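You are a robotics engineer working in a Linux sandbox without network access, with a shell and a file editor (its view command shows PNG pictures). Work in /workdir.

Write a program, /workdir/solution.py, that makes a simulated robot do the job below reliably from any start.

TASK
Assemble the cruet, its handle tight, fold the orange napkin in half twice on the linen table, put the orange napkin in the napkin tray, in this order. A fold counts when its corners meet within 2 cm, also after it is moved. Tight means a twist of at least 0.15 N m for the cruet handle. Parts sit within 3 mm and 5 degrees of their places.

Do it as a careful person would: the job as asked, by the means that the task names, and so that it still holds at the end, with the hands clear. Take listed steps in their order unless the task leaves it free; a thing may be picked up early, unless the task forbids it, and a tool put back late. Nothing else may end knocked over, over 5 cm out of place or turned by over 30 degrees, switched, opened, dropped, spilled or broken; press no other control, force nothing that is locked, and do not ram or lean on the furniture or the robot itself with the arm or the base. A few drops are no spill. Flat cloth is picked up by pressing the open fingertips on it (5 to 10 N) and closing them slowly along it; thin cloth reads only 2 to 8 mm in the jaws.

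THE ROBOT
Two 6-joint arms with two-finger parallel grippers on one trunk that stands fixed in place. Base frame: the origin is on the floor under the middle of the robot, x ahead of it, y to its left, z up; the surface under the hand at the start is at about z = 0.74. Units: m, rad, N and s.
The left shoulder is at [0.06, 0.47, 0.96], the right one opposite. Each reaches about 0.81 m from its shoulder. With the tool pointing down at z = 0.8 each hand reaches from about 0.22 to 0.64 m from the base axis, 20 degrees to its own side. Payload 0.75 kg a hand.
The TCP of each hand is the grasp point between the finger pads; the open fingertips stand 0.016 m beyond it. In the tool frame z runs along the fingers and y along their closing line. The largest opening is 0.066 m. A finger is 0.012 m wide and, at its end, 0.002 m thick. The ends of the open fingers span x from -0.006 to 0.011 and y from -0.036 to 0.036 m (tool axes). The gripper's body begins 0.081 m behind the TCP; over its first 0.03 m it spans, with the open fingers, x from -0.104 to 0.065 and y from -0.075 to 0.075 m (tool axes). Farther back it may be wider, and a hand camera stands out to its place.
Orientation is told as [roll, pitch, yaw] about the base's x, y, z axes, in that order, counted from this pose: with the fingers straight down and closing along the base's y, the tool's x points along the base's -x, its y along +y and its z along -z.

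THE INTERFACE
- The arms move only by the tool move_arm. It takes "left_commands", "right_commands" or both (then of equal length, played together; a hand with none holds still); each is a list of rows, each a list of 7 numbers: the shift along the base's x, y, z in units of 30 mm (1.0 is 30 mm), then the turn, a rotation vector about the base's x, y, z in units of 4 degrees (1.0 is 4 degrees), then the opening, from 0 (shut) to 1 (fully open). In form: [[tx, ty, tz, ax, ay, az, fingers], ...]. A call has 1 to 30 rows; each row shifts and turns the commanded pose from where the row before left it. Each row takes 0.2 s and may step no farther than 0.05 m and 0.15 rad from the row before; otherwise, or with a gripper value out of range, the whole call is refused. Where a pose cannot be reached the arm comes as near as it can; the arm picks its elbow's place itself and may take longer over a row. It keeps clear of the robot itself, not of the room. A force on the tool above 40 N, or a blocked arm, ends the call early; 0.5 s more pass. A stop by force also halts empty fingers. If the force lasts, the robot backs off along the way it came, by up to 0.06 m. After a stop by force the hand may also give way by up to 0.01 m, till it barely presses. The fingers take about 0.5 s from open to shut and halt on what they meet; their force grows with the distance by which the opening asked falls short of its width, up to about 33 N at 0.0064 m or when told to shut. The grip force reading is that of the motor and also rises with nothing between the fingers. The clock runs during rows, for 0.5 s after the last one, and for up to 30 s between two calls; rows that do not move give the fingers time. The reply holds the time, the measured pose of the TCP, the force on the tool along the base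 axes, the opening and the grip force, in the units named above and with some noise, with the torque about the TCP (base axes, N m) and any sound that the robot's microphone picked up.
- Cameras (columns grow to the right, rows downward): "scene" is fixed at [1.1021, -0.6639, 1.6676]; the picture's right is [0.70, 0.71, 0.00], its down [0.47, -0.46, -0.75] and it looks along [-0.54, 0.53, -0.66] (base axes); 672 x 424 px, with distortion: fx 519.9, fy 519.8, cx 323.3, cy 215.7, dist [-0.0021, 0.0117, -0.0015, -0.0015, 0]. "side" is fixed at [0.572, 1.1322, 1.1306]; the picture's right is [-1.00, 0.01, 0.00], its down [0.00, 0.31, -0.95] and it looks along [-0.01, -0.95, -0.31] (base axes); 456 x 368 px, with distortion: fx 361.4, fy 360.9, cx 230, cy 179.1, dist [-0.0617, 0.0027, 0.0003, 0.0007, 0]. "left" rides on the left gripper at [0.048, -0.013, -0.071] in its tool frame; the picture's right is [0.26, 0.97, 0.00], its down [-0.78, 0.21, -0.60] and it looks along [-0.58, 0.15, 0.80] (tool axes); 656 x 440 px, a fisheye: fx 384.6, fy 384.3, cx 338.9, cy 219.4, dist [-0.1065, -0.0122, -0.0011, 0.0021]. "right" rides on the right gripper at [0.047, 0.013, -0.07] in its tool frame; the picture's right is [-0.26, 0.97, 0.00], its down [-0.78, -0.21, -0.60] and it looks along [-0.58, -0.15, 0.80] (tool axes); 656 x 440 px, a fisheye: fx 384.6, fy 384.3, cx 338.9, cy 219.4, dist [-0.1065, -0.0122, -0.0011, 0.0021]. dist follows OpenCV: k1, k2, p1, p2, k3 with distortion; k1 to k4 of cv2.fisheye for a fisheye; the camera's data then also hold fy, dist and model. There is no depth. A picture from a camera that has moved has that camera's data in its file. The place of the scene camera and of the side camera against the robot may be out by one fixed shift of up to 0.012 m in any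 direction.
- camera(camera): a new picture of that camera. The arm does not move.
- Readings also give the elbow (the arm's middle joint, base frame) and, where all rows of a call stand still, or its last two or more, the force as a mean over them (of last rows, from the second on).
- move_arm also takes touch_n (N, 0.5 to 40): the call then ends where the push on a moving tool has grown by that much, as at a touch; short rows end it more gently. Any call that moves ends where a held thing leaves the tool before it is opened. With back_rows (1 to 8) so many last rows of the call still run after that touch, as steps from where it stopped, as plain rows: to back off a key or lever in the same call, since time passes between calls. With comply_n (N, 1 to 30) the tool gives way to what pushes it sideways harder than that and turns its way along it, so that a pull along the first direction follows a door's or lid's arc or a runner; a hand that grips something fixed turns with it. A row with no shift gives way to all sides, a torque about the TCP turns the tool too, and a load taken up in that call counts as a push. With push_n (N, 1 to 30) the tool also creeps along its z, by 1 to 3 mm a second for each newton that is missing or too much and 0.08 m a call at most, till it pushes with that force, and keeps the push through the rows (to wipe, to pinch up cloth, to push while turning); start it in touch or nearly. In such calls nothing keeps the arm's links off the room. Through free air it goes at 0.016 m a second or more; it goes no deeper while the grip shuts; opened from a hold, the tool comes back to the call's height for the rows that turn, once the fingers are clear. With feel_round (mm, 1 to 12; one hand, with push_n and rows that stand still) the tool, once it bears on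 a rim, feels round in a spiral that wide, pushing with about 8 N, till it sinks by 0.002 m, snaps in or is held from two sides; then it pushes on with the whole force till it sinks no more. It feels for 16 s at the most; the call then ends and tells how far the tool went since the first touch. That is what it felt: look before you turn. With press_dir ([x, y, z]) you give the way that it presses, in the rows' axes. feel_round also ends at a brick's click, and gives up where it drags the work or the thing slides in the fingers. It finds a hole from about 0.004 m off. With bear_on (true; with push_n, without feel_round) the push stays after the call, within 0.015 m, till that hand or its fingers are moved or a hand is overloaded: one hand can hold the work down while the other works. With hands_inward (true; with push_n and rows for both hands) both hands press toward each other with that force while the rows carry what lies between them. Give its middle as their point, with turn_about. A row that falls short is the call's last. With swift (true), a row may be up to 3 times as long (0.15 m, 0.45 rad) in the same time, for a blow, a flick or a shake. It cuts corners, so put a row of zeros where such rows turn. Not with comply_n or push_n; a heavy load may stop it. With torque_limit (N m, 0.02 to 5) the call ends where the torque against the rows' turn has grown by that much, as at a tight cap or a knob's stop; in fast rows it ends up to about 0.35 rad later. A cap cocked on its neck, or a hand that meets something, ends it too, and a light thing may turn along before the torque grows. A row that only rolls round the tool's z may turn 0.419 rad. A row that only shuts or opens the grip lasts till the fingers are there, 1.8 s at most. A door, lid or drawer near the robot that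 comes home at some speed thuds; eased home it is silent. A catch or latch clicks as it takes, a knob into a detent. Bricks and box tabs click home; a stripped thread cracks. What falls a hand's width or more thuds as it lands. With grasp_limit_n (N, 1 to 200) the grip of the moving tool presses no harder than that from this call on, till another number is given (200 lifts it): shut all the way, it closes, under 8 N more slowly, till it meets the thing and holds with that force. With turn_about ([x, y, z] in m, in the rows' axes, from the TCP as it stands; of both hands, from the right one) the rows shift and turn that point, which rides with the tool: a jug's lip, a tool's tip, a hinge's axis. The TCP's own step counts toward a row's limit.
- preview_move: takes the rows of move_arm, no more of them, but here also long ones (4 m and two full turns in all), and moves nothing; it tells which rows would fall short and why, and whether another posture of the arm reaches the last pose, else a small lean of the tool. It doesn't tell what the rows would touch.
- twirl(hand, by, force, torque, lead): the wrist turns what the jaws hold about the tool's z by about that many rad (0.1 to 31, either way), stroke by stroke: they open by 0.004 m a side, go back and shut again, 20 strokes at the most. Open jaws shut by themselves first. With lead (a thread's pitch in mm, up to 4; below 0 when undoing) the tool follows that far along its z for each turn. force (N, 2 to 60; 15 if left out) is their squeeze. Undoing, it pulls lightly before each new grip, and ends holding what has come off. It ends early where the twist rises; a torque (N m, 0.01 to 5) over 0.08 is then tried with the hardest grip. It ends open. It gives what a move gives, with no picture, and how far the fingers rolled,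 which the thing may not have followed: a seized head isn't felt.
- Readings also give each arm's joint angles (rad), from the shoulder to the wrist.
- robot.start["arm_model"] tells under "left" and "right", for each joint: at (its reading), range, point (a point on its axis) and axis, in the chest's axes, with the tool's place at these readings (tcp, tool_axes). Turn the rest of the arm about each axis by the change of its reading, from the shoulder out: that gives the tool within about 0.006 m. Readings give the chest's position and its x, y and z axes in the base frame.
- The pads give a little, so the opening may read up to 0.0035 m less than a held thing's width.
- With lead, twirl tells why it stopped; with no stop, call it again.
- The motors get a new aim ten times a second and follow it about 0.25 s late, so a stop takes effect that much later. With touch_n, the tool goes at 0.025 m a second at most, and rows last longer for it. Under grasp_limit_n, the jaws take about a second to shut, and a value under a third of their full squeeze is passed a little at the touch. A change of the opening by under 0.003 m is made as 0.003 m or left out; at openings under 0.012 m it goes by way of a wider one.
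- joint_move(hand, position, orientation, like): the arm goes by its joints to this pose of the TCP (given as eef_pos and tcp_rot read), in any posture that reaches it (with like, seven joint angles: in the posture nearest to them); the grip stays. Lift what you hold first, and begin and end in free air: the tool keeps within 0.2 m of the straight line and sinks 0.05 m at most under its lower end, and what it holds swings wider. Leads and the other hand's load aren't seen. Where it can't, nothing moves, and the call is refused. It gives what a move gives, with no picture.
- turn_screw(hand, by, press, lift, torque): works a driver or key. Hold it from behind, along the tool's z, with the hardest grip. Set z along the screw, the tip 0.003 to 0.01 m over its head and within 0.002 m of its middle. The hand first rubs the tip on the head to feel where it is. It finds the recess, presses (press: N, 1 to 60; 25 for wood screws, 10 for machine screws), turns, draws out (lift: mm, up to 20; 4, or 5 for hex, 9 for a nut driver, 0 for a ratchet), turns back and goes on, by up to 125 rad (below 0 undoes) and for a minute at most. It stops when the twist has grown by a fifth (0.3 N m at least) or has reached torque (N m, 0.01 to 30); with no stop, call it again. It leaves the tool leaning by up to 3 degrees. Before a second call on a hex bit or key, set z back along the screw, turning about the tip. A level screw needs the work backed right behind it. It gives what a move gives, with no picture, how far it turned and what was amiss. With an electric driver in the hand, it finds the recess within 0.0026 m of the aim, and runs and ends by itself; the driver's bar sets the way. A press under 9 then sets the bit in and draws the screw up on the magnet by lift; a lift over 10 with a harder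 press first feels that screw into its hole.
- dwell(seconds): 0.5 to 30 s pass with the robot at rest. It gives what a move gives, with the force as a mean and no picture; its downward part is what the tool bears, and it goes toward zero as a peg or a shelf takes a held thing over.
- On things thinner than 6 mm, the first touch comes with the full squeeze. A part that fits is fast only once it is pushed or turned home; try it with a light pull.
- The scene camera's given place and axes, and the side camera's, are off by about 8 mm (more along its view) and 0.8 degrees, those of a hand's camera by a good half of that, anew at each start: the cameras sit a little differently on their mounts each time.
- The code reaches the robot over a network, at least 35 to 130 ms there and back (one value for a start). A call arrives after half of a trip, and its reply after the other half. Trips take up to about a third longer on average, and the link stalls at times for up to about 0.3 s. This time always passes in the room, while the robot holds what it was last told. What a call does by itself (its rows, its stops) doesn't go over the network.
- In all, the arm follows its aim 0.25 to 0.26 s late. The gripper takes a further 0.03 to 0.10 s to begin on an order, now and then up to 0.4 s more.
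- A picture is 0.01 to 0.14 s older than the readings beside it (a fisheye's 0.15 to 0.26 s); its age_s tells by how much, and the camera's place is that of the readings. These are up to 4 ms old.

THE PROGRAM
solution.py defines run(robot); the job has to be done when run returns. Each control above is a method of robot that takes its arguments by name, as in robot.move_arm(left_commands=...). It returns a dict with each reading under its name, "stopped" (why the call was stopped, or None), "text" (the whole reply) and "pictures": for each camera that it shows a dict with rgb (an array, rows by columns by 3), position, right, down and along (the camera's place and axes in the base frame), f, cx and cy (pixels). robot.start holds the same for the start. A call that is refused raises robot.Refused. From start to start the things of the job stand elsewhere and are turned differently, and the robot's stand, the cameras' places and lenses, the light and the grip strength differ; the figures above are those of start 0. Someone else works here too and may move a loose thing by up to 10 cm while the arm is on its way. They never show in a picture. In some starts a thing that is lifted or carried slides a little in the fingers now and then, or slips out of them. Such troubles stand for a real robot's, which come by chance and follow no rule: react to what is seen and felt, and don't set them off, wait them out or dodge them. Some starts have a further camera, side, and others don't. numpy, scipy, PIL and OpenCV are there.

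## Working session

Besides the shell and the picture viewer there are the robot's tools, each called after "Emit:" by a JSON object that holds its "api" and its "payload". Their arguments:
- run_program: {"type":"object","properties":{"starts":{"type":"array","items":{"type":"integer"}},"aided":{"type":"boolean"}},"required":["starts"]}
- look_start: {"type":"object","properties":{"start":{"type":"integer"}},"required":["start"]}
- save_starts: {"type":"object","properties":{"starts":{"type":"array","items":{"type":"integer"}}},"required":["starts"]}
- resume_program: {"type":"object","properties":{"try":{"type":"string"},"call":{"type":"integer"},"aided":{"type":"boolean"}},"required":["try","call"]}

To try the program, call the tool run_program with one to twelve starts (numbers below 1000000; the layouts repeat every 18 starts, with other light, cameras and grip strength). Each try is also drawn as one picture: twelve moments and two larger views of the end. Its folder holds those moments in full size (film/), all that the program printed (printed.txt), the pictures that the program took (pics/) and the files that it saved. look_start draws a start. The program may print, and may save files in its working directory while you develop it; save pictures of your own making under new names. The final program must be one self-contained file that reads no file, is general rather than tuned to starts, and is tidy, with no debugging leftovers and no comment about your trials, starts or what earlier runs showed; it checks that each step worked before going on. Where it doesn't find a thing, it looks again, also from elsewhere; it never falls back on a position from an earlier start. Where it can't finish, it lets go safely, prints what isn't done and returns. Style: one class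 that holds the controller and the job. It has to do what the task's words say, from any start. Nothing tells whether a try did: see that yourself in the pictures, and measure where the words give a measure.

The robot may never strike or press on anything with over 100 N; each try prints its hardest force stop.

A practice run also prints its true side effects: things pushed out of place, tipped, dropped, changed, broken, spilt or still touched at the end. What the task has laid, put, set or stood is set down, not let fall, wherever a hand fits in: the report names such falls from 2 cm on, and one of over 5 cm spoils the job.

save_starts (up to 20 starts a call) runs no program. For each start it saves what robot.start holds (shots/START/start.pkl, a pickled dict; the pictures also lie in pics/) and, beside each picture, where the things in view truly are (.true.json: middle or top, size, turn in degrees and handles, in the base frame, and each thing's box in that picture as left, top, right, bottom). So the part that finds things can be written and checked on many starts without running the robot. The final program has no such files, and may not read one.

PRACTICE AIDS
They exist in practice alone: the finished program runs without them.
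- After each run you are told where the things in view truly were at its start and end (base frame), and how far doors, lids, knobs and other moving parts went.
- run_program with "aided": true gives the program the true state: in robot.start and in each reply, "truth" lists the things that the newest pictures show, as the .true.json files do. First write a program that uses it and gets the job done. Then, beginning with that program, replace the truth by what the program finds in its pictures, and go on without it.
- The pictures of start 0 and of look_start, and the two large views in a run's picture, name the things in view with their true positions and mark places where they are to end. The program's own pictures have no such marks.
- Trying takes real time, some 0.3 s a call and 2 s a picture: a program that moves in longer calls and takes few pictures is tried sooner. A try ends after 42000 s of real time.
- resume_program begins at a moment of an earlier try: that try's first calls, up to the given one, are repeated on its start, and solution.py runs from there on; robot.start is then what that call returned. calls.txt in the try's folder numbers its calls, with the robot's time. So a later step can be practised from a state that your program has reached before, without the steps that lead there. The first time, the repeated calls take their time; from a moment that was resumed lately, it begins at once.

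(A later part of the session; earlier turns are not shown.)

```bash
cd /workdir && cat src/20_geom.py src/30_control.py
```

```text
def turn(vector):
    return cv2.Rodrigues(np.asarray(vector, float))[0]


def turn_vector(matrix):
    return Rotation.from_matrix(matrix).as_rotvec()


def norm(vector):
    return np.linalg.norm(vector, axis=-1)


def unit(vector):
    return vector / (norm(vector)[..., None] + 1e-12)


def at_height(point, z):
    return np.array([point[0], point[1], z])


def heading(vector):
    return np.arctan2(vector[1], vector[0])


def bearing(yaw):
    return np.array([np.cos(yaw), np.sin(yaw), 0.0])


def pointing_down(yaw, lean=0.0):
    """Tool axes with the camera facing along yaw and the fingers leaning that way."""
    return turn(UP * yaw) @ turn([0, -lean, 0]) @ FINGERS_DOWN


def pitched(hand, yaw, pitch, lean=0.0, spin=0.0):
    """Tool axes that close along yaw, with the fingers pitched that way and leaning toward the other hand.

    The camera faces the other hand too, unless the tool is spun about the fingers."""
    return turn(-pitch * bearing(yaw + np.pi / 2)) @ pointing_down(yaw - SIDE[hand] * np.pi / 2, lean) @ turn(spin * UP)


def upper_side(tool):
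    """The way from the lower finger to the upper one."""
    return tool[:, 1] * np.sign(tool[2, 1])


def off(frame, ahead, left=0.0, height=CLOTH_Z - TABLE_Z):
    """The point so far ahead and to the left of a frame's origin, at a height over the table."""
    return at_height(frame.origin + turn(UP * frame.yaw) @ [ahead, left, 0], TABLE_Z + height)


def viewpoint(target, height, yaw, back):
    """A tool pose at a height over the table from which the hand's camera sees a target."""
    return at_height(target - back * bearing(yaw), TABLE_Z + height), pointing_down(yaw)


def forward(chain, angles):
    """TCP, tool axes, joint axes and joint points at these joint angles."""
    spin, shift, axes, points = np.eye(3), np.zeros(3), [], []
    for axis, point, angle in zip(chain.axes, chain.points, angles - chain.rest):
        axes.append(spin @ axis)
        points.append(spin @ point + shift)
        step = turn(axis * angle)
        shift, spin = shift + spin @ (point - step @ point), spin @ step
    return spin @ chain.tcp + shift, spin @ chain.tool, np.array(axes), np.array(points)


def overreach(chain, pose, stretch):
    """By how much a pose takes the wrist beyond a share of the arm's length."""
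    shoulder, elbow, wrist = chain.points[[1, 2, 4]]
    way = pose[0] + pose[1] @ chain.tool.T @ (wrist - chain.tcp) - shoulder
    return unit(way) * max(0.0, norm(way) - stretch * (norm(elbow - shoulder) + norm(wrist - elbow)))


def inverse(chain, pose, angles):
    """The joint angles near the given ones that bring the tool to a pose, or as near as the arm reaches."""
    pose = pose[0] - overreach(chain, pose, 0.993), pose[1]
    for _ in range(30):
        tcp, tool, axes, points = forward(chain, angles)
        error = np.r_[pose[0] - tcp, turn_vector(pose[1] @ tool.T)]
        if np.abs(error).max() < 1e-6:
            break
        slope = np.c_[np.cross(axes, tcp - points), axes].T
        step = np.linalg.solve(slope.T @ slope + 1e-5 * np.eye(6), slope.T @ error)
        angles = angles + step / max(1.0, np.abs(step).max() / 0.3)
    return angles


def with_errors(chain, errors):
    """A chain with offsets of its six joints, a shift of its tool at rest and a tilt of its base."""
    bent = Record(**{**vars(chain), "rest": chain.rest - errors[:6]})
    tilt = turn([*errors[9:11], 0])
    shift = chain.tcp + errors[6:9] - tilt @ forward(bent, chain.rest)[0]
    return Record(rest=bent.rest, points=chain.points @ tilt.T + shift, axes=chain.axes @ tilt.T,
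                  tcp=tilt @ chain.tcp + shift, tool=tilt @ chain.tool)


def joint_lead(chain, angles, senses):
    """How far each joint's aim has to lie beyond an angle that it approaches in the given sense."""
    tcp, tool, axes, points = forward(chain, angles)

    def lever(mass):
        return (np.cross(mass - points, -UP) * axes).sum(1)

    load = (lever(tcp + tool @ [0.005, 0, -0.107]) + lever(points[4]) * [0, 0.33, 0.33, 0, 0, 0]
            + lever(points[2]) * [0, 1.24, 0, 0, 0, 0])
    return senses * (FRICTION + FRICTION_BY_LEVER * np.abs(load)) - SAG * load


def between(start, end, count):
    """Evenly spaced poses from just after start up to end."""
    spin = turn_vector(end[1] @ start[1].T)
    return [(start[0] + (end[0] - start[0]) * t, turn(spin * t) @ start[1]) for t in np.arange(1, count + 1) / count]


def project(view, points):
    """Pixels of points in space."""
    x, y, z = np.moveaxis((np.asarray(points) - view.place) @ view.axes, -1, 0)
    k = view.dist
    if view.fisheye:
        r = np.hypot(x, y) + 1e-12
        angle = np.minimum(np.arctan2(r, z), 1.4)
        gain = angle * np.polyval([k[3], k[2], k[1], k[0], 1], angle ** 2) / r
        return np.stack([x * gain, y * gain], -1) * view.focal + view.centre
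    x, y = x / np.maximum(z, 1e-3), y / np.maximum(z, 1e-3)
    r2 = np.minimum(x * x + y * y, 2.0)
    gain = np.polyval([k[4], k[1], k[0], 1], r2)
    return np.stack([x * gain + 2 * k[2] * x * y + k[3] * (r2 + 2 * x * x),
                     y * gain + 2 * k[3] * x * y + k[2] * (r2 + 2 * y * y)], -1) * view.focal + view.centre


def sample(image, pixels):
    """Image values at pixels; zero outside."""
    grid = np.clip(pixels, -9, 9999).astype(np.float32).reshape(-1, pixels.shape[-2], 2)
    return cv2.remap(image, grid, None, cv2.INTER_LINEAR).reshape(pixels.shape[:-1] + image.shape[2:])


def level_grid(centre, half, step):
    """Points of a level square, rows along x and columns along y."""
    ticks = np.arange(-half, half + step / 2, step)
    return np.stack(np.meshgrid(ticks, ticks, [0.0], indexing="ij"), -1)[:, :, 0] + centre


def unhidden(points, eye, solids):
    """Which points an eye above them sees past upright tubes."""
    slope = (eye - points)[:, :2] / np.maximum((eye - points)[:, 2:], 1e-4)
    seen = np.ones(len(points), bool)
    for x, y, inner, outer, z0, z1 in solids:
        low, high = np.maximum(z0 - points[:, 2], 0), z1 - points[:, 2]
        entry = points[:, :2] + slope * low[:, None] - (x, y)
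        run = slope * (high - low)[:, None]
        nearest = norm(entry + run * np.clip(-(entry * run).sum(1) / (norm(run) ** 2 + 1e-14), 0, 1)[:, None])
        farthest = np.maximum(norm(entry), norm(entry + run))
        seen &= ~((high > low + 1e-4) & (nearest < outer - 1e-4) & (farthest > inner + 1e-4))
    return seen


def outline(shape, eye):
    """Points, tangents and rim flags of the edges that a shape shows to an eye, all in the shape's frame."""
    rows = []
    for index, (x, y, r, z) in enumerate(shape.circles):
        a = np.linspace(0, 2 * np.pi, int(np.clip(r * 3500, 24, 100)), endpoint=False)
        rows.append(np.c_[x + r * np.cos(a), y + r * np.sin(a), z + 0 * a,
                          -np.sin(a), np.cos(a), 0 * a, 0 * a + (index < shape.rims)])
    for x, y, _, r, z0, z1 in shape.solids:
        toward = eye[:2] - (x, y)
        for side in (-1, 1):
            a = np.arctan2(toward[1], toward[0]) + side * np.arccos(min(1.0, r / (norm(toward) + 1e-9)))
            heights = np.arange(z0 + 0.002, z1 - 0.001, 0.002) if norm(toward) > 1.3 * r else []
            rows += [[(x + r * np.cos(a), y + r * np.sin(a), z, 0, 0, 1, 0)] for z in heights]
    rows = np.vstack(rows)
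    rows = rows[unhidden(rows[:, :3], eye, shape.solids)]
    return rows[:, :3], rows[:, 3:6], rows[:, 6] > 0


def edge_normals(view, points, tangents):
    pixels = project(view, points)
    along = unit(project(view, points + 1e-4 * unit(tangents)) - pixels)
    return pixels, np.stack([-along[..., 1], along[..., 0]], -1)


def find_edges(image, pixels, normals, reach, weights=None):
    """Offset along each normal to the best edge within reach, and its strength.

    Where a row of weights isn't zero, only a fall of that mix of colours counts as an edge."""
    steps = np.arange(-reach - 1, reach + 1.01, 0.5)
    profile = sample(image, pixels[:, None] + normals[:, None] * steps[:, None])
    change = profile[:, 2:] - profile[:, :-2]
    strength = norm(change)
    if weights is not None:
        fall = np.maximum(-(change * weights[:, None]).sum(2), 0)
        strength = np.where(weights.any(1)[:, None], fall, strength)
    before, here, after = strength[:, :-2], strength[:, 1:-1], strength[:, 2:]
    merit = (here >= after) * (here > before) * np.sqrt(here) * np.exp(-0.5 * (steps[2:-2] / (0.8 * reach)) ** 2)
    best = np.arange(len(pixels)), merit.argmax(1)
    fine = 0.25 * (before[best] - after[best]) / (before[best] - 2 * here[best] + after[best] - 1e-6)
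    return steps[2:-2][best[1]] + np.clip(fine, -0.5, 0.5), here[best] * (merit[best] > 0)


def fit_shape(view, shape, pose, spread, slack, others=(), prior=None):
    """Lay a shape's edges on the picture's, which lie within slack (m) of them.

    spread: how far its place (3) and turn (3) may be from the prior."""
    place, axes = pose
    prior = prior or pose
    stiffness = np.diag(1 / np.square(spread))
    support, count = 0.0, 0
    scale = view.focal[0] / norm(place + axes @ shape.circles[0, [0, 1, 3]] - view.place)
    grain = max(1.0, 0.0004 * scale)
    for reach in np.round(np.geomspace(max(4.0, slack * scale / grain), 2.0, 5)):
        local, tangents, rim = outline(shape, (view.place - place) @ axes)
        points = place + local @ axes.T
        pixels, normals = edge_normals(view, points, tangents @ axes.T)
        seen = (sample(view.free, pixels) > 0.99) & unhidden(points, view.place, others)
        count = seen.sum()
        if count < 15:
            return Record(place=place, axes=axes, support=0.0, count=count)
        local, pixels, normals = local[seen], pixels[seen], normals[seen]
        offsets, strength = find_edges(view.image, pixels, normals * grain, reach, rim[seen, None] * BRASS)
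        targets, normals = pixels + normals * grain * offsets[:, None], normals / grain
        trust = np.clip((strength - 4) / 8, 0, 1) * np.where(rim[seen], max(1.0, reach / 2), 1.0)
        for _ in range(3):
            arms = local @ axes.T
            pixels = project(view, place + arms)
            miss = ((pixels - targets) * normals).sum(1)
            slope = np.stack([((project(view, place + arms + 1e-5 * e) - pixels) * normals).sum(1) / 1e-5
                              for e in np.eye(3)], 1)
            slope = np.c_[slope, np.cross(arms, slope)]
            weight = trust / (1 + (4 * miss / reach) ** 2) / (0.5 * reach) ** 2
            drift = np.r_[place - prior[0], turn_vector(axes @ prior[1].T)]
            step = -np.linalg.solve(slope.T @ (slope * weight[:, None]) + stiffness,
                                    slope.T @ (weight * miss) + stiffness @ drift)
            place, axes = place + step[:3], turn(step[3:]) @ axes
        support = float(np.mean((np.abs(miss) < 1.2) * np.minimum(trust, 1)))
    return Record(place=place, axes=axes, support=support, count=count)


def circle_score(view, grid, radius, width):
    """How well a circle about each point of a level grid lies on edges of the picture."""
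    step = grid[1, 0, 0] - grid[0, 0, 0]
    pixels = project(view, grid)
    flat = cv2.GaussianBlur(sample(view.image, pixels), (0, 0), 0.7)
    gx, gy = np.gradient(flat, axis=(0, 1))
    field = ((gx + 1j * gy) ** 2).sum(2)
    field *= cv2.erode(sample(view.free, pixels), np.ones((3, 3))) / (np.abs(field) + 60)
    spots = level_grid(np.zeros(3), step * np.ceil((radius + 3 * width) / step), step) @ [1, 1j, 0]
    band = np.exp(-0.5 * ((np.abs(spots) - radius) / width) ** 2)
    kernel = band / band.sum() * np.exp(2j * np.angle(spots))
    return sum(cv2.filter2D(np.ascontiguousarray(part(field)), -1, np.ascontiguousarray(part(kernel)),
                            borderType=cv2.BORDER_CONSTANT) for part in (np.real, np.imag))


def peaks(score, count):
    """Indices of the highest local maxima of a map."""
    rows, columns = np.nonzero((score >= cv2.dilate(score, np.ones((7, 7)))) & (score > 0))
    order = np.argsort(-score[rows, columns])[:count]
    return list(zip(rows[order], columns[order]))


def coloured(rgb, colour):
    """Which pixels are of the named colour."""
    hsv = cv2.cvtColor(rgb.reshape(1, -1, 3).astype(np.float32) / 255, cv2.COLOR_RGB2HSV).reshape(rgb.shape)
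    hue, saturation, value = np.moveaxis(hsv, -1, 0)
    hue = (hue + 60) % 360 - 60
    return {"gold": (hue > 25) & (hue < 65) & (saturation > 0.35),
            "green": (hue > 70) & (hue < 180) & (saturation > 0.25),
            "brown": (hue > -25) & (hue < 36) & (saturation > 0.15) & (value < 0.85),
            "black": value < 0.4,
            "chrome": saturation * value < 0.25,
            "white": (saturation < 0.35) & (value > 0.35)}[colour]


def cloth_votes(view, grid):
    """For each point of a grid: 1 where the view shows orange cloth, -1 where it shows wood, else 0."""
    pixels = project(view, grid)
    rgb = sample(cv2.GaussianBlur(view.rgb, (0, 0), 0.8), pixels)
    hue, saturation, value = np.moveaxis(cv2.cvtColor(rgb / 255, cv2.COLOR_RGB2HSV), -1, 0)
    hue = (hue + 60) % 360 - 60
    exposure = rgb[..., 0] / max(222.0, np.percentile(view.rgb[..., 0], 99.5))
    limit = np.interp(exposure, [0.3, 0.55, 0.9, 0.96, 1.0], [20, 22.5, 27, 29.5, 35])
    cloth = (hue > 3) & (hue < limit) & (saturation > 0.42) & (value > 0.2)
    wood = (hue >= limit) & (hue < 70) & (value > 0.2)
    return (cloth.astype(np.float32) - wood) * (sample(view.free, pixels) > 0.99)


def largest_patch(mask):
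    """The largest connected patch of a mask, with its holes filled."""
    mask = cv2.morphologyEx(mask.astype(np.uint8), cv2.MORPH_CLOSE, np.ones((3, 3)))
    mask = cv2.morphologyEx(mask, cv2.MORPH_OPEN, np.ones((3, 3)))
    contours = cv2.findContours(mask, cv2.RETR_EXTERNAL, cv2.CHAIN_APPROX_NONE)[0]
    patch = np.zeros_like(mask)
    if contours:
        cv2.drawContours(patch, [max(contours, key=cv2.contourArea)], 0, 1, -1)
    return patch


def cloth_corner(view, near, inward, radius):
    """The cloth's corner within radius of near, where two edges leave in about the two inward directions, or None."""
    grid = level_grid(near, radius + 0.06, 0.001)
    patch = largest_patch(cloth_votes(view, grid) > 0)
    open_view = cv2.erode(sample(view.free, project(view, grid)), np.ones((7, 7)), borderValue=0) > 0.99
    rim = grid[(cv2.morphologyEx(patch, cv2.MORPH_GRADIENT, np.ones((3, 3))) > 0) & open_view][:, :2]
    close = rim[norm(rim - near[:2]) < radius]
    if len(close) < 20:
        return None
    ways = np.array(inward)[:, :2]
    corner = close[(close @ ways.sum(0)).argmin()]
    for band in (0.35, 0.15, 0.1):
        normals, levels = [], []
        for index, way in enumerate(ways):
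            along, across = (rim - corner) @ way, (rim - corner) @ [-way[1], way[0]]
            edge = rim[(along > 0.004) & (along < 0.06) & (np.abs(across) < 0.002 + band * along)]
            if len(edge) < 12:
                return None
            if np.ptp(edge @ way) > 0.025:
< truncated lines 315-403 >
...  # the parts that are on the stand
        self.sightings = []           # views with the pixels of landmarks in them
        self.marks = {}               # where each landmark lies
        self.scene_error = np.zeros(6)
        self.held = None              # pose of the part in the right hand, in the tool frame
        self.span = 0.0               # between the fingertips that hold the napkin's hem
        self.grips = {}               # how each hand holds its corner

    # ---- Arms ----

    def arm_record(self, hand):
        start = self.robot.start
        model, chest = start["arm_model"][hand], np.array(start["chest position"])
        chain = Record(rest=np.array(model["at"])[JOINTS], points=np.array(model["point"])[JOINTS] + chest,
                       axes=unit(np.array(model["axis"])[JOINTS]), tcp=np.array(model["tcp"]) + chest,
                       tool=turn(turn_vector(np.array(model["tool_axes"]).T)))
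        arm = Record(read=chain, true=chain, skew=np.zeros(3), senses=np.zeros(6), aim=self.read_pose(hand),
                     opening=OPENING, ranges=np.array(model["range"])[JOINTS])
        picture = start["pictures"][hand]
        tcp, tool = arm.aim
        arm.mount = (tool.T @ (picture["position"] - tcp), tool.T @ self.camera_axes(picture))
        return arm

    def read_pose(self, hand):
        return (np.array(self.reading[hand + "_eef_pos"]),
                Rotation.from_euler("xyz", self.reading[hand + "_tcp_rot"]).as_matrix() @ FINGERS_DOWN)

    def angles(self, hand):
        return inverse(self.arms[hand].read, self.read_pose(hand), np.array(self.reading[hand + "_joint angles"])[JOINTS])

    def pose(self, hand):
        """Where the tool truly is."""
        return forward(self.arms[hand].true, self.angles(hand))[:2]

    def tips(self, hand):
        place, tool = self.pose(hand)
        return place + tool @ TIPS

    def reaches(self, hand, pose):
        arm = self.arms[hand]
        if overreach(arm.true, pose, 0.98).any():
            return False
        angles = inverse(arm.true, pose, self.angles(hand))
        return np.minimum(angles - arm.ranges[:, 0], arm.ranges[:, 1] - angles).min() > 0.025

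    def tips_at(self, hand, place, tool, axis=None):
        """The pose with the fingertips at a place; to reach it the tool leans about an axis, or its closing line."""
        axis = tool[:, 1] if axis is None else axis
        tools = [turn(lean * axis) @ tool for lean in sorted(np.arange(-35, 36) * 0.04, key=abs)]
        poses = [(place - leaning @ TIPS, leaning) for leaning in tools if leaning[2, 2] < -0.7]
        return next((pose for pose in poses if self.reaches(hand, pose)),
                    min(poses, key=lambda pose: norm(overreach(self.arms[hand].true, pose, 0.9))))

    def width(self, hand):
        return self.reading[hand + "_grip_width"]

    def upward_force(self, hand):
        return self.reading.get(hand + "_mean force", self.reading[hand + "_wrist_force"])[2]

    def send(self, aims, **options):
        """Play commanded poses, one a row, in as many calls as it takes; returns why it stopped early, if it did."""
        for first in range(0, max(map(len, aims.values())), 30):
            stopped = self.play({hand: poses[first:first + 30] for hand, poses in aims.items()}, **options)
            if stopped:
                return stopped
        return None

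    def play(self, aims, openings=(), **options):
        """One call of move_arm, keeping track of the pose and the opening that each hand is left aiming at."""
        passed = {hand: [self.arms[hand].aim] for hand in aims}
        for hand, poses in aims.items():
            arm, rows = self.arms[hand], []
            for row, (place, tool) in enumerate(poses):
                arm.opening = openings[row] if row < len(openings) else arm.opening
                shift, spin = place - arm.aim[0], turn_vector(tool @ arm.aim[1].T)
                shift, spin = shift / max(1, norm(shift) / 0.049), spin / max(1, norm(spin) / 0.148)
                rows.append([*map(float, shift / 0.03), *map(float, spin / np.radians(4)), float(arm.opening / OPENING)])
                arm.aim = arm.aim[0] + shift, turn(spin) @ arm.aim[1]
                passed[hand].append(arm.aim)
            options[hand + "_commands"] = rows
        self.reading = self.robot.move_arm(**options)
        stopped = self.reading["stopped"] or "".join(self.reading["text"].partition("out of reach")[1:]).split("\n")[0]
        for hand in aims if stopped else ():
            arm, (place, tool) = self.arms[hand], self.read_pose(hand)
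            if "row's line" in stopped or not self.reading["stopped"]:
                row = int(re.search(r"rows? (\d+)", stopped)[1])
                start, end = passed[hand][row - 1:row + 1]
                way = unit(end[0] - start[0]) * (norm(end[0] - start[0]) > 1e-6)
                arm.aim = end[0] + way * ((place - end[0]) @ way), end[1]
            else:
                arm.aim = place, tool
        return stopped

    def follow(self, paths, rest=1, **options):
        """Lead the hands through true poses, one a row, with their joints' sag and friction made up for."""
        aims = {}
        for hand, path in paths.items():
            arm, angles, aims[hand] = self.arms[hand], self.angles(hand), []
            for pose in path:
                wanted = inverse(arm.true, pose, angles)
                arm.senses = np.clip(arm.senses + (wanted - angles) / 0.001, -1, 1)
                angles = wanted
                led = np.clip(angles + joint_lead(arm.read, angles, arm.senses), *(arm.ranges + [0.025, -0.025]).T)
                aims[hand].append(forward(arm.read, led)[:2])
            aims[hand] += aims[hand][-1:] * rest
        return self.send(aims, **options)

    def move(self, *goals, step=0.025, **options):
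        """Move in straight lines through goals, each a dict of a true pose for every hand that takes part."""
        paths = {hand: [self.pose(hand)] for hand in goals[0]}
        for goal in goals:
            count = max(max(norm(goal[hand][0] - path[-1][0]) / step,
                            norm(turn_vector(goal[hand][1] @ path[-1][1].T)) / 0.11) for hand, path in paths.items())
            for hand, path in paths.items():
                path += between(path[-1], goal[hand], int(count) + 1)
        return self.follow({hand: path[1:] for hand, path in paths.items()}, **options)

    def settle(self, hand, pose, point, within=0.0006):
        """Come down on a pose in the same way again and again, aiming off by the last miss of a point of the tool."""
        arm, (place, axes) = self.arms[hand], pose
        angles = inverse(arm.true, pose, self.angles(hand))
        arm.senses = np.where(inverse(arm.true, (place - 0.01 * UP, axes), angles) < angles, -1.0, 1.0)
        for attempt in range(8):
            angles = inverse(arm.true, (place, axes), angles)
            back = angles + joint_lead(arm.read, angles, -arm.senses) - 0.006 * arm.senses
            ahead = angles + joint_lead(arm.read, angles, arm.senses)
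            self.send({hand: [forward(arm.read, back + (ahead - back) * t)[:2] for t in (0, 0, 0.6, 0.85, 1, 1)]})
            tcp, tool = self.pose(hand)
            miss = pose[0] - tcp + (pose[1] - tool) @ point
            if norm(miss * [1, 1, 0.3]) < within + 0.00005 * attempt:
                break
            place = place + miss / min(attempt + 1.3, 3)

    def lower(self, hand, depth, step=0.002, **options):
        """Shift the aim truly straight down, so that the joints keep their lead."""
        arm = self.arms[hand]
        aim = inverse(arm.read, arm.aim, self.angles(hand))
        tcp, tool = forward(arm.true, aim)[:2]
        path = between((tcp, tool), (tcp - depth * UP, tool), min(int(abs(depth) / step) + 1, 29))
        return self.send({hand: [forward(arm.read, inverse(arm.true, pose, aim))[:2] for pose in path + path[-1:]]},
                         **options)

    def roll(self, hand, angle, step, **options):
        """Turn the wrist alone, clockwise as the tool sees it."""
        place, tool = self.arms[hand].aim
        turns = np.linspace(0, angle, int(abs(angle) / step) + 2)[1:]
        return self.send({hand: [(place, tool @ turn(UP * a)) for a in turns]}, **options)

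    def relax(self, hand):
        """Take the lead for friction out of the aim, so that the arm stays put when shaken."""
        arm, angles = self.arms[hand], self.angles(hand)
        arm.senses = np.zeros(6)
        self.send({hand: [forward(arm.read, angles + joint_lead(arm.read, angles, arm.senses))[:2]]})

    def stay(self, hands, rows, **options):
        return self.send({hand: [self.arms[hand].aim] * rows for hand in hands}, **options)

    def set_opening(self, hands, opening, rows=3, **options):
        for hand in hands:
            self.arms[hand].opening = min(opening, OPENING)
        return self.stay(hands, rows, **options)

    def reset_aim(self, hand):
        """In free air, give the arm an absolute aim, so that the commanded pose is known exactly."""
        place, tool = self.read_pose(hand)
        place = place + 0.01 * UP
        try:
            self.reading = self.robot.joint_move(hand=hand, position=place.tolist(),
                                                 orientation=list(self.reading[hand + "_tcp_rot"]),
                                                 like=list(self.reading[hand + "_joint angles"]))
        except self.robot.Refused:
            return
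        self.arms[hand].aim = place, tool

    # ---- Cameras ----

    @staticmethod
    def camera_axes(picture):
        return turn(turn_vector(np.array([picture["right"], picture["down"], picture["along"]]).T))

    def look(self, camera):
        """A new picture with its camera's true pose and a mask of the pixels that show the room."""
        picture = self.robot.camera(camera=camera)["pictures"][camera]
        rgb = np.asarray(picture["rgb"], np.float32)
        view = Record(camera=camera, rgb=rgb, image=cv2.GaussianBlur(255 * (rgb / 255) ** 0.75, (0, 0), 0.7),
                      focal=np.array([picture["f"], picture.get("fy", picture["f"])]),
                      centre=np.array([picture["cx"], picture["cy"]]), dist=np.array(picture.get("dist", [0.0] * 5)),
                      fisheye=picture.get("model") == "fisheye",
                      given=(np.array(picture["position"]), self.camera_axes(picture)))
        free = np.zeros(rgb.shape[:2], np.float32)
        free[1:-1, 1:-1] = 1
        if camera in HANDS:
            view.angles = self.angles(camera)
            view.place, view.axes = self.arms[camera].mount
            for side in (-1, 1):
                for block in (FINGER_BLOCKS + [0, self.width(camera) / 2, 0]) * [1, side, 1]:
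                    cloud = np.linspace(block[:, None], block[None], 6).reshape(-1, 3)
                    cv2.fillConvexPoly(free, cv2.convexHull(project(view, cloud).astype(np.int32)), 0)
        view.free = cv2.erode(free, np.ones((7, 7)))
        return self.located(view)

    def located(self, view):
        """The view with its camera's pose as the calibration now has it."""
        if view.camera in HANDS:
            arm = self.arms[view.camera]
            tcp, tool = forward(arm.true, view.angles)[:2]
            skewed = tool @ turn(arm.skew)
            view.place, view.axes = tcp + TIP * tool[:, 2] + skewed @ (arm.mount[0] - TIP * UP), skewed @ arm.mount[1]
        else:
            view.place, view.axes = view.given[0] + self.scene_error[:3], turn(self.scene_error[3:]) @ view.given[1]
        return view

    def calibrate_camera(self, hand):
        """Find the hand camera's place on the tool from the dark fingers' edges; returns the share that fits."""
        arm, view = self.arms[hand], self.look(hand)
        view.place, view.axes = arm.mount
        points, tangents = [], []
        for side in (-1, 1):
            for start, end in (FINGER_EDGES + [0, self.width(hand) / 2, 0]) * [1, side, 1]:
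                points.append(np.linspace(start, end, 22)[1:-1])
                tangents.append(np.tile((end - start) * side, (20, 1)))
        points, tangents = np.vstack(points), np.vstack(tangents)
        normals = edge_normals(view, points, tangents)[1]
        ticks = np.arange(-0.016, 0.0161, 0.001)
        shifts = np.stack(np.meshgrid(ticks, ticks[4:-4], ticks), -1).reshape(-1, 1, 3)
        pixels = project(view, points[::3] - shifts)
        light = np.log(cv2.GaussianBlur(view.rgb.max(2), (0, 0), 1.5) + 20)
        contrast = sample(light, pixels + 4 * normals[::3]) - sample(light, pixels - 4 * normals[::3])
        shift = shifts[np.clip(contrast, -0.8, 0.8).sum(1).argmax(), 0]
        for reach in (6, 3, 2):
            pixels, normals = edge_normals(view, points - shift, tangents)
            offsets, strength = find_edges(view.image, pixels, normals, reach, np.full((len(pixels), 3), -0.5))
            targets, good = pixels + normals * offsets[:, None], strength > 10
            fit = least_squares(lambda s: ((project(view, points - s) - targets) * normals).sum(1) * good, shift,
                                loss="soft_l1", f_scale=0.4, x_scale=0.001)
            shift = fit.x
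        share = np.mean(good & (np.abs(fit.fun) < 1.2))
        if share > 0.6:
            arm.mount = arm.mount[0] + shift, arm.mount[1]
        return share

    def note_marks(self, view, marks):
        """Keep the pixels at which a view shows landmarks."""
        if marks:
            self.marks.update(marks)
            self.sightings.append((view, list(marks), project(view, list(marks.values()))))

    def calibrate_arms(self):
        """Fit the arms' and cameras' errors to all landmarks seen; returns the share of sightings that agree."""
        doubt, names = np.r_[ARM_DOUBT, ARM_DOUBT, SCENE_DOUBT], list(self.marks)

        def misses(values):
            *arm_errors, self.scene_error = np.split(values[:len(doubt)] * doubt, [len(ARM_DOUBT), -6])
            for arm, errors in zip(self.arms.values(), arm_errors):
                arm.true, arm.skew = with_errors(arm.read, errors), errors[-3:]
            for name, place in zip(names, values[len(doubt):].reshape(-1, 2) / 100):
                self.marks[name] = at_height(place, self.marks[name][2])
            return np.concatenate([(project(self.located(view), [self.marks[name] for name in seen]) - pixels).ravel()
                                   for view, seen, pixels in self.sightings])

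        def costs(values, scale):
            miss = misses(values)
            return np.r_[2 * np.sign(miss) * scale * np.sqrt(np.log1p((miss / scale) ** 2)), values[:len(doubt)]]

        values = np.r_[np.zeros(len(doubt)), np.ravel([self.marks[name][:2] for name in names]) * 100]
        for scale in (20.0, 1.5):
            values = least_squares(costs, values, args=(scale,), max_nfev=25).x
        return np.mean(np.abs(misses(values)) < 2)
```

```bash
cd /workdir && cat src/60_napkin_see.py dev/n4.py tmp/whole.py tmp/o.sh solution.py; cat dev/exp.py
```

```text
    # ---- Seeing the napkin and its tray ----

    def stand_back(self, ahead=0.3, aside=0.24):
        self.move({hand: self.tips_at(hand, np.array([ahead, aside * SIDE[hand], TABLE_Z + 0.23]),
                                      pointing_down(-0.9 * SIDE[hand])) for hand in HANDS}, step=0.04)

    def overviews(self):
        """Pictures of the table from all cameras, with the hands somewhere else each time."""
        for spot in ((0.3, 0.24), (0.26, 0.4), (0.4, 0.45)):
            self.stand_back(*spot)
            yield [self.look(camera) for camera in ("scene", *HANDS)]

    def find_napkin(self, facing=0.0):
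        for views in self.overviews():
            napkin = cloth_outline(views, facing)
            if napkin:
                return napkin
        raise Unfinished("the napkin is not to be seen")

    def find_tray(self):
        """The middle of the napkin tray's rim and the way across it that leads to the left."""
        for spot, yaw in (((0.45, 0.3), 0.0), ((0.45, 0.3), -1.57), ((0.45, 0.45), 0.0), ((0.6, 0.3), 0.0)):
            self.move({"left": viewpoint(at_height(spot, TABLE_Z), 0.25, yaw, 0.13)}, step=0.04)
            tray = square_rim([self.look("scene"), self.look("left")], at_height(spot, RIM_Z))
            if tray:
                return tray
        raise Unfinished("the napkin tray is not to be seen")

"""tracing on top of the napkin pipeline"""
from tr import *
import os,job
del Exp.tips
def variant():
    n=int(open('/workdir/tmp/variant').read()); open('/workdir/tmp/variant','w').write(str(n+1)); return n
def i(v): return str(np.round(np.array(v)*1e3).astype(int).tolist()).replace(', ',',')
def rel(f,p): return (p-at_height(f.origin,0))@turn(UP*f.yaw)
_fit=job.fit_edges
class N4(Trace):
    grips={}; stage=0; limit=.035; busy=('orange napkin',)
    def __init__(j,robot,state=None):
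        super().__init__(robot,state)
        for h in HANDS: j.arms[h].ranges=np.array([[-3.054,3.054],[-1.815,1.2217],[.035,3.107],[-3.054,3.054],[-1.83,2.199],[-3.054,3.054]])
        def fit(views,frame,path,*a):
            r=_fit(views,frame,path,*a); C=j.T(False)[0]
            if not r: print(f'[{j.robot.n}] NO FIT',i(rel(frame,C))); return r
            K=np.array(path)[1:-1]; Q=rel(r,C)
            print(f'[{j.robot.n}] fit {r.merit:.2f} moved',i(rel(frame,r.origin)[:2]),i(r.yaw-frame.yaw),'true',*[f'{k}'+i(Q[k,:2]-p) for p in K for k in range(4) if norm(Q[k]-[*p,0])<.03]); j.frame=r
            return r
        job.fit_edges=fit
    def watch(j):
        j.busy=tuple(set(j.busy)|{'orange napkin'}); super().watch()
    def T(j,new=True):
        if new: j.robot.camera(camera='scene')
        t=j.robot.true('orange napkin')
        return (np.array(t['own_corners'])-UP*.74,t['top_z']-.74) if t else (np.zeros((4,3)),0)
    def W(j): return 'w'+i([j.width(h)*10 for h in HANDS])
    def state(j,l,yaw=None,new=True):
        C,top=j.T(new); M=turn(UP*(j.frame.yaw if yaw is None else yaw))[:,:2]
        pairs=((0,3),(1,2)) if j.stage<2 else ((3,2),(0,2),(1,2),(0,3),(0,1),(3,1)); g=max(norm(C[a]-C[b]) for a,b in pairs)
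        print(f'[{j.robot.n}] ##',l,*[f'{a}-{b}'+i((C[a]-C[b])@M) for a,b in pairs[:3]],'z',i(C[:,2]),'gap',i(g),'top',i(top))
        return g
    def C(j,l,*cams):
        j.pics(*cams); C,top=j.T(); print(f'[{j.robot.n}]',l,i(C),j.W(),*[h[0]+i(j.tips(h)-UP*.74) for h in HANDS]); return C+UP*.74
    def held_at(j,hand,new=False):
        C=j.T(new)[0]+UP*.74; return hand[0]+' '+' '.join(f'{k}'+i((C[k]-j.tips(hand))@j.pose(hand)[1]) for k in range(4) if norm(C[k]-j.tips(hand))<.07 and C[k,2]>.746)
    def find_napkin(j,*a,**k):
        n=super().find_napkin(*a,**k); C=j.T(False)[0]
        print(f'[{j.robot.n}] found',i(n.corners[:,:2]),'size',i(n.size),'yaw',round(n.yaw,2),'fill',round(n.area/n.size.prod(),2),'err',i([e for e in (norm((C-c)[:,:2]).min() for c in n.corners) if e<.06])); return n
    def find_tray(j):
        t=super().find_tray(); T=j.robot.true('napkin tray'); print(f'[{j.robot.n}] tray',round(t.merit,2),i(t.origin),round(np.degrees(t.yaw)),T and (i(T['centre']),T['yaw'])); return t
    def check_hold(j,hands):
        print(f'[{j.robot.n}] hold',j.W(),*[j.held_at(h,k==0) for k,h in enumerate(hands)]); super().check_hold(hands)
    def shut_on_lower_finger(j,h,corner,style):
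        C=j.T(False)[0]; Q=rel(corner,C)
        print(f'[{j.robot.n}] margin',i(j.grips[h].margin),'moved',i(rel(corner,j.frame.origin)[1]),'tip',i(rel(corner,j.tips(h)-UP*.74-(j.width(h)/2+.002)*upper_side(j.pose(h)[1]))),*[f'{k}'+i(Q[k]) for k in range(4) if norm(Q[k])<.07]); return super().shut_on_lower_finger(h,corner,style)
    def take_fold(j,*a):
        j.args=a; j.save('pair'); super().take_fold(*a)
    def take_hem(j,hem):
        j.hem=hem; j.save('take'); return super().take_hem(hem)
    def hang(j):
        j.save('two'); super().hang(); print('span',i(j.span),j.W(),j.held_at('left',True),j.held_at('right')); j.save('hang')
    def drop_flaps(j,poses,*a):
        j.T(); print(f'[{j.robot.n}] drop',j.W(),*[j.held_at(h)+' at'+i(rel(j.frame,j.tips(h))-UP*.74) for h in poses]); super().drop_flaps(poses,*a)
    def lay_folded(j,*a):
        r=super().lay_folded(*a); j.stage=1; j.state('fold1'); j.save('fold1'); return r
    def flip_end(j,*a):
        j.args=a; j.save('held2'); r=super().flip_end(*a); j.stage=2; j.state(f'fold2 span {j.span:.3f}'); j.save('fold2'); return r
    def scoop(j,*a):
        super().scoop(*a)
        if j.stage==2: j.state('held3',new=False)
    def carry(j,*a):
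        super().carry(*a); j.move({'left':viewpoint(at_height(a[1].origin,TABLE_Z),.2,0,.06)}); j.pics('left'); j.state('tray',0); print(j.robot.true('napkin tray')['centre'],i(np.array(j.robot.true('orange napkin')['corners'])-a[1].origin))
import sys; sys.path[:0]=['/workdir/dev']
from n4 import *
def run(robot):
    j=N4(robot); j.survey(); j.save('survey')
    try: j.first_fold(); j.second_fold(); j.put_away()
    except Unfinished as e: print(e)
#!/bin/bash
cd /workdir; for r in "$@"; do for d in runs/${r}*; do echo "== $d" $(grep SAVED $d/out.txt | awk '{print $2"@"$4}'); cat $d/out.txt | sed 's/np.float64//g;s/F\[[^]]*\] //g;s/\.0\b//g' | grep -v "!!.*orange\|bread\|^SAVED\|^calib 1\|^calib 0.9" | grep -v "${SKIP:-zzzz}" | sed "s/ hand out of reach, approached as far as the arm can/ OOR/;s/out of reach, approached as far as the arm can/OOR/" | cut -c1-150; done; done
import sys; sys.path[:0]=['/workdir/dev']
from n4 import *
def run(robot):
    v=variant(); j=N4(robot,['114_start0/held2','115_start9/held2'][v])
    try: j.flip_end(); j.put_away()
    except Unfinished as e: print(e)
"""dev helpers for experiments"""
import sys; sys.path[:0]=['/workdir/dev','/workdir']
from rec import Rec
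import pickle,glob
from job import *
np.set_printoptions(precision=3,suppress=True,linewidth=200)
def leaning(hand,p,closing,lean):
    """closing: yaw of closing line (0 = along y); lean about the closing line, + = fingers point along +x of that yaw"""
    return turn(UP*closing)@turn([0,-lean,0])@FINGERS_DOWN
class Exp(Job):
    def __init__(s,robot,state=None):
        sys.stdout=open('out.txt','w',buffering=1)
        if state and robot.start['t']>0:
            s.robot=Rec(robot); d=pickle.load(open(glob.glob('/workdir/runs/'+state+'.pkl')[0],'rb')); s.robot.n=d.pop('n'); vars(s).update(d)
        else: super().__init__(Rec(robot))
    def save(s,tag):
        pickle.dump(dict({k:v for k,v in vars(s).items() if k not in('robot','sightings') and not callable(v)},n=s.robot.n,sightings=[]),open(f'{tag}.pkl','wb')); print('SAVED',tag,'call',s.robot.n)
    def calibrate_arms(s):
        r=super().calibrate_arms(); print('calib',r,*[np.degrees(a.read.rest-a.true.rest).round(1) for a in s.arms.values()],[(v.camera[0],len(n)) for v,n,_ in s.sightings]); return r
    def sh(s,l,hands=HANDS):
        r=s.reading
        print(f'[{s.robot.n}]',l,'t',r['t'],r['stopped'] or '',*[f"{h[0].upper()} {s.pose(h)[0]} F{r[h+'_wrist_force']} w{r[h+'_grip_width']} g{r[h+'_grasp_force']}" for h in hands],
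              *[x for x in r['text'].split('\n') if not x.startswith(('left_','right_','chest','t:','left joints allow','right joints allow','stopped'))])
    def pics(s,*cams):
        for c in cams: s.robot.camera(camera=c)
    def nap(s,l=''):
        s.robot.camera(camera='scene'); t=s.robot.true('orange napkin')
        print('   napkin',l,(np.array(t['own_corners'])*1000-[0,0,740]).round().astype(int).tolist(),{k:v for k,v in t.items() if k not in('name','box','corners','own_corners','centre')})
        return np.array(t['own_corners'])
    def pinch0(j,goals,w=.04,n=7):
        H=list(goals)
        def at(z): return {h:(at_height(p,TABLE_Z+z)-R[:,2]*TIP,R) for h,(p,R) in goals.items()}
        for h in H: j.arms[h].opening=w
        j.move(at(.12),at(.04)); j.move(at(.006),step=.008)
        j.stay(H,8,push_n=n); j.sh('push',H); j.pics(*H)
        rows=[[0]*6+[x/OPENING] for x in np.linspace(w,0,8)]+[[0]*7]*2
        j.reading=j.robot.move_arm(push_n=n,**{h+'_commands':rows for h in H})
        for h in H: j.arms[h].opening=0; j.arms[h].aim=j.read_pose(h)
        j.sh('shut',H); j.pics(*H)
    def tips(j,goals,step=.015):
        j.move({h:(np.array(p)+UP*TABLE_Z-R@[.0033,0,TIP],R) for h,(p,R) in goals.items()},step=step)
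    def pinch1(j,goals,w=.044,n=7,shift=None,k=5):
        H=list(goals)
        for h in H: j.arms[h].opening=w
        j.tips({h:(at_height(p,.06),R) for h,(p,R) in goals.items()},.035); j.tips({h:(at_height(p,.005),R) for h,(p,R) in goals.items()},.01)
        j.stay(H,6,push_n=n); j.sh('push',H); j.pics(*H)
        rows={h+'_commands':[[*((shift or {}).get(h,np.zeros(3))/k/.03),0,0,0,x/OPENING] for x in np.linspace(w,0,k+1)[1:]]+[[0]*7]*2 for h in H}
        j.reading=j.robot.move_arm(push_n=n,**rows)
        for h in H: j.arms[h].opening=0; j.arms[h].aim=j.read_pose(h)
        j.sh('shut',H); j.pics(*H)
    def path(j,pts,step=.015,**k):
        return j.move(*[{h:(np.array(p)+UP*TABLE_Z-R@[.0033,0,TIP],R) for h,(p,R) in g.items()} for g in pts],step=step,**k)
    def tip(j,h):
        p,R=j.pose(h); return p+R@[.0033,0,TIP]-UP*TABLE_Z
    def spin(j,c,r=.1,a0=0,a1=np.pi/2,c1=None):
        c1=c if c1 is None else c1
        def at(a,z):
            g={}
            for h in HANDS:
                p=c+(c1-c)*(a-a0)/(a1-a0)+SIDE[h]*r*bearing(a+np.pi/2); d=p-[.06,.47*SIDE[h],0]
                g[h]=(p+UP*z,pointing_down(heading(d),np.arcsin(max(.15,(norm(d)-.56)/.216))))
            return g
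        for h in HANDS: j.arms[h].opening=.012
        j.path([at(a0,.06)],.03); j.path([at(a0,.006)],.01); j.stay(HANDS,6,push_n=4); j.sh('push'); z={h:j.tip(h)[2] for h in HANDS}
        for k in range(2):
            A=a0+(a1-a0)*(k+np.arange(1,7)/6)/2
            j.path([{h:(p+UP*z[h],R) for h,(p,R) in at(a,0).items()} for a in A],.008,push_n=4); j.sh('spin'); j.nap()
        j.path([at(a1,.08)],.02); j.pics('left','right'); j.nap()
```

```bash
cd /workdir
cat tmp/d1.py dev/dry.py; sed -n '/def cloth_outline/,$p' src/20_geom.py; sed -n 1,22p src/30_control.py; sed -n '/Putting the napkin away/,$p' tmp/70_v115.py
```

```text
import sys; sys.path[:0]=['/workdir/dev']
from dry import *
import job
class D(Dry):
    def look(j,c): return None
    def pinch(j,h,poses,*a): j.tag='pinch'; j.move({h:(poses[0][0]+.06*UP,poses[0][1])},{h:poses[-1]}); j.tag='tent'; return True
    def check_hold(j,h): return True
    def set_opening(j,*a,**k): pass
    def slip_under(j,*a): j.tag='slip'; r=Job.slip_under(j,*a); j.tag='shut'; return r
    def shut_on_lower_finger(j,*a): j.quiet=True; Job.shut_on_lower_finger(j,*a); j.quiet=False; j.tag=''; return True
    def find_corner(j,h,c,s):
        j.tag='look'; r=Job.find_corner(j,h,c,s); j.k=getattr(j,'k',0)+1; return off(c,-.007,-.03) if j.k==3 else r
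    def drop_flaps(j,*a): j.tag='drop'; return Job.drop_flaps(j,*a)
job.cloth_votes=lambda v,l:(np.arange(45)<25)[None]
job.fit_edges=lambda v,f,*a:f
j=D(); P=lambda x,y:np.array([x,y,741])/1e3
w=sys.argv[1]
if '1' in w: Job.take_hem(j,OPEN_HEM); j.span=.33; j.tag='hang'; j.move(j.hem_poses(OPEN_HEM,.05,.13),j.hem_poses(OPEN_HEM,.09,.35),j.hem_poses(FOLDED_HEM,0,.35)); j.tag='lay'; Job.lay_folded(j)
if '2' in w: A=Record(yaw=-.62,origin=P(412,144)),Record(yaw=-.62,origin=P(312,0)); j.take_pair(*A); j.tag='fold'; Job.take_fold(j,*A); j.tag='flip'; Job.flip_end(j)
if '3' in w: j.tag='carry'; Job.carry(j,Record(yaw=-.3,corners=np.array([P(368,70),P(0,0),P(0,0),P(540,6)])),Record(origin=P(445,320),yaw=1.57))
"""offline kinematic check"""
from n4 import *
BOX=np.array([(x,y,z) for x in (-.104,-.07,-.035,0,.035,.065) for y in np.linspace(-.075,.075,7) for z in(-.081,-.111) if abs(x)<.04 or abs(y)<.03]+[(0,0,z) for z in(.016,-.02,-.05)])
BB=[(np.array(a)/1e3,np.array(b)/1e3) for a,b in (((-28,-75,-111),(28,75,-81)),((-104,-25,-115),(65,25,-81)),((-25,-30,-81),(28,30,-42)),((-10,-12,-42),(14,12,0)),((-35,-35,-200),(35,35,-111)))]
PT=np.vstack([np.stack(np.meshgrid(*[np.linspace(p,q,7) for p,q in zip(a,b)]),-1).reshape(-1,3) for a,b in BB])
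def boxgap(p,q):
    L=(p[0]+PT@p[1].T-q[0])@q[1]; o=9
    for a,b in BB: d=np.abs(L-(a+b)/2)-(b-a)/2; o=min(o,(norm(np.maximum(d,0))+np.minimum(d.max(1),0)).min())
    return o
class Dry(N4):
    def __init__(j,state='080*/ahead'):
        vars(j).update(pickle.load(open(glob.glob('/workdir/runs/'+state+'.pkl')[0],'rb'))); j.robot=Record(n=0)
        for h in HANDS: j.arms[h].true=j.arms[h].read; j.arms[h].ranges=np.array([[-3.054,3.054],[-1.815,1.2217],[.035,3.107],[-3.054,3.054],[-1.83,2.199],[-3.054,3.054]])
        j.q={h:j.arms[h].read.rest.copy() for h in HANDS}; j.quiet=True; j.tag=''; j.stand_back(); j.quiet=False
    def angles(j,h): return j.q[h]
    def follow(j,paths,**k):
        S={h:[] for h in paths}; gap=9
        for r in range(max(map(len,paths.values()))):
            for h,p in paths.items():
                a=j.arms[h]; q=j.q[h]=inverse(a.true,p[r],j.q[h]); B=p[r][0]+BOX@p[r][1].T; m=np.minimum(q-a.ranges[:,0],a.ranges[:,1]-q)
                tray=np.linalg.norm(np.maximum(0,np.abs(B-[.445,.32,.74])-[.118,.118,.03]),axis=1).min(); cr=np.hypot(np.maximum(0,np.linalg.norm(B[:,:2]-[.489,-.324],axis=1)-.077),np.maximum(0,B[:,2]-.83)).min()
                S[h].append((q[4],m.min(),m.argmin(),norm(overreach(a.true,p[r],.98)),min(B[:,0].min(),(p[r][0]-.185*p[r][1][:,2])[0]),B[:-3,2].min()-.74,tray,cr))
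            gap=min(gap,boxgap(*map(j.pose,HANDS))); who=''
        if not j.quiet:
            for h,s in S.items():
                s=np.array(s)
                if (j.tag or '-') in os.environ.get('TAG',j.tag or '-'): print(f'{j.tag:8s}{h[0]} q5 {s[:,0].min():5.2f} lim {s[:,1].min():5.2f}(j{int(s[s[:,1].argmin(),2])}) over {s[:,3].max()*1e3:3.0f} x {s[:,4].min()*1e3:3.0f} z {s[:,5].min()*1e3:3.0f} tray {s[:,6].min()*1e3:3.0f} cruet {s[:,7].min()*1e3:3.0f} gap {gap*1e3:3.0f}',j.q[h][3:].round(1),who if gap<.03 else '')
def cloth_outline(views, facing):
    """The cloth's points, area, turn and corners (near left, near right, far right, far left), or None."""
    grid = level_grid(np.array([0.5, 0.05, CLOTH_Z]), 0.45, 0.002)
    votes = sum(cloth_votes(view, grid) / norm(grid - view.place) ** 3 for view in views)
    points = grid[largest_patch(votes > 0) > 0]
    if len(points) < 2000:
        return None
    yaw = nearest_quarter(np.radians(cv2.minAreaRect(np.float32(points[:, :2] * 1000))[2]), facing)
    diagonals = np.array([[-1, 1, 0], [-1, -1, 0], [1, -1, 0], [1, 1, 0]]) @ turn(UP * yaw).T
    return Record(points=points, area=len(points) * 0.002 ** 2, yaw=yaw, corners=points[(points @ diagonals.T).argmax(0)],
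                  size=np.ptp(points @ turn(UP * yaw), axis=0)[:2])


def nearest_quarter(yaw, facing):
    """Of a square's four directions, the one nearest to facing."""
    return facing + (yaw - facing + np.pi / 4) % (np.pi / 2) - np.pi / 4


def square_rim(views, near):
    """The middle and turn of the napkin tray's rim, found by its four sides within 0.17 m of near, or None."""
    step, best = 0.002, NO_MATCH
    half = round(RIM / 2 / step)
    for yaw in np.radians(np.arange(45, 135, 2)):
        grid = level_grid(np.zeros(3), RIM / 2 + 0.17, step) @ turn(UP * yaw).T + near
        pixels = [project(view, grid) for view in views]
        lights = [np.log(sample(view.image, at).sum(-1) + 30) for view, at in zip(views, pixels)]
        shown = [sample(view.free, at) > 0.99 for view, at in zip(views, pixels)]
        sides = []
        for axis, window in enumerate(((2 * half - 20, 3), (3, 2 * half - 20))):
            edges = sum(np.minimum(np.abs(np.gradient(light, axis=axis)) / 0.04, 1) * seen
                        for light, seen in zip(lights, shown)) / np.maximum(sum(shown), 1)
            sides += [np.roll(cv2.blur(edges, window), shift, axis) for shift in (-half, half)]
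        merits = (np.prod(sides, 0).clip(0) ** 0.25)[half:-half, half:-half]
        if merits.max() > best.merit:
            best = Record(merit=merits.max(), yaw=yaw, origin=grid[half:-half, half:-half].reshape(-1, 3)[merits.argmax()])
    return best if best.merit > 0.3 else None


class Job:
    """The controller of both arms and the steps of the job."""

    def __init__(self, robot):
        self.robot = robot
        self.reading = robot.start
        self.arms = {hand: self.arm_record(hand) for hand in HANDS}
        self.stand = None             # pose of the cruet stand
        self.places = {}              # foot of each part where it was last seen
        self.handled = set()          # the parts that have been in the hand
        self.seated = set()           # the parts that are on the stand
        self.sightings = []           # views with the pixels of landmarks in them
        self.marks = {}               # where each landmark lies
        self.scene_error = np.zeros(6)
        self.held = None              # pose of the part in the right hand, in the tool frame
        self.span = 0.0               # between the fingertips that hold the napkin's hem
        self.grips = {}               # how each hand holds its corner

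    # ---- Arms ----

    def arm_record(self, hand):
        start = self.robot.start
    # ---- Putting the napkin away ----

    def take_spine(self, square):
        """Grip all layers flat at the middle of the second fold, which the right hand raises for the left."""
        spine = Record(origin=square.corners[:2].mean(0), yaw=heading(square.corners[0] - square.corners[1]) - np.pi / 2)
        self.scoop("right", off(spine, 0.042, -0.063), spine.yaw + np.pi / 2)
        self.move({"right": self.holding("right", off(spine, 0.046, -0.063, 0.03), pitched("right", spine.yaw, -0.45, 0.6))}, step=0.01)
        self.slip_under("left", spine, UNDER_SPINE, 0.0)
        self.shut_on_lower_finger("left", spine, UNDER_SPINE)
        self.let_go(["right"])
        self.move({"right": self.holding("right", off(spine, 0, -0.25, 0.22), pointing_down(0))}, step=0.04)
        return spine

    def carry(self, spine, tray):
        """Draw the folded napkin over the tray's rim by its fold and lay it down on the floor of the tray."""
        def at(spot, yaw):
            return {"left": self.holding("left", spot, pitched("left", yaw - UNDER_SPINE.slant, 0))}

        self.move(at(self.tips("left") + 0.03 * UP, spine.yaw),
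                  *[at(off(tray, *point), tray.yaw - np.pi + swing) for *point, swing in CARRYING], step=0.012)
        self.drop_flaps(at(off(tray, *CARRYING[-1][:3]), tray.yaw - np.pi), bearing(tray.yaw), 0.04)

    def put_away(self):
        tray = self.find_tray()
        spine = self.take_spine(self.find_napkin(FAR_END.yaw))
        self.carry(spine, tray)
```

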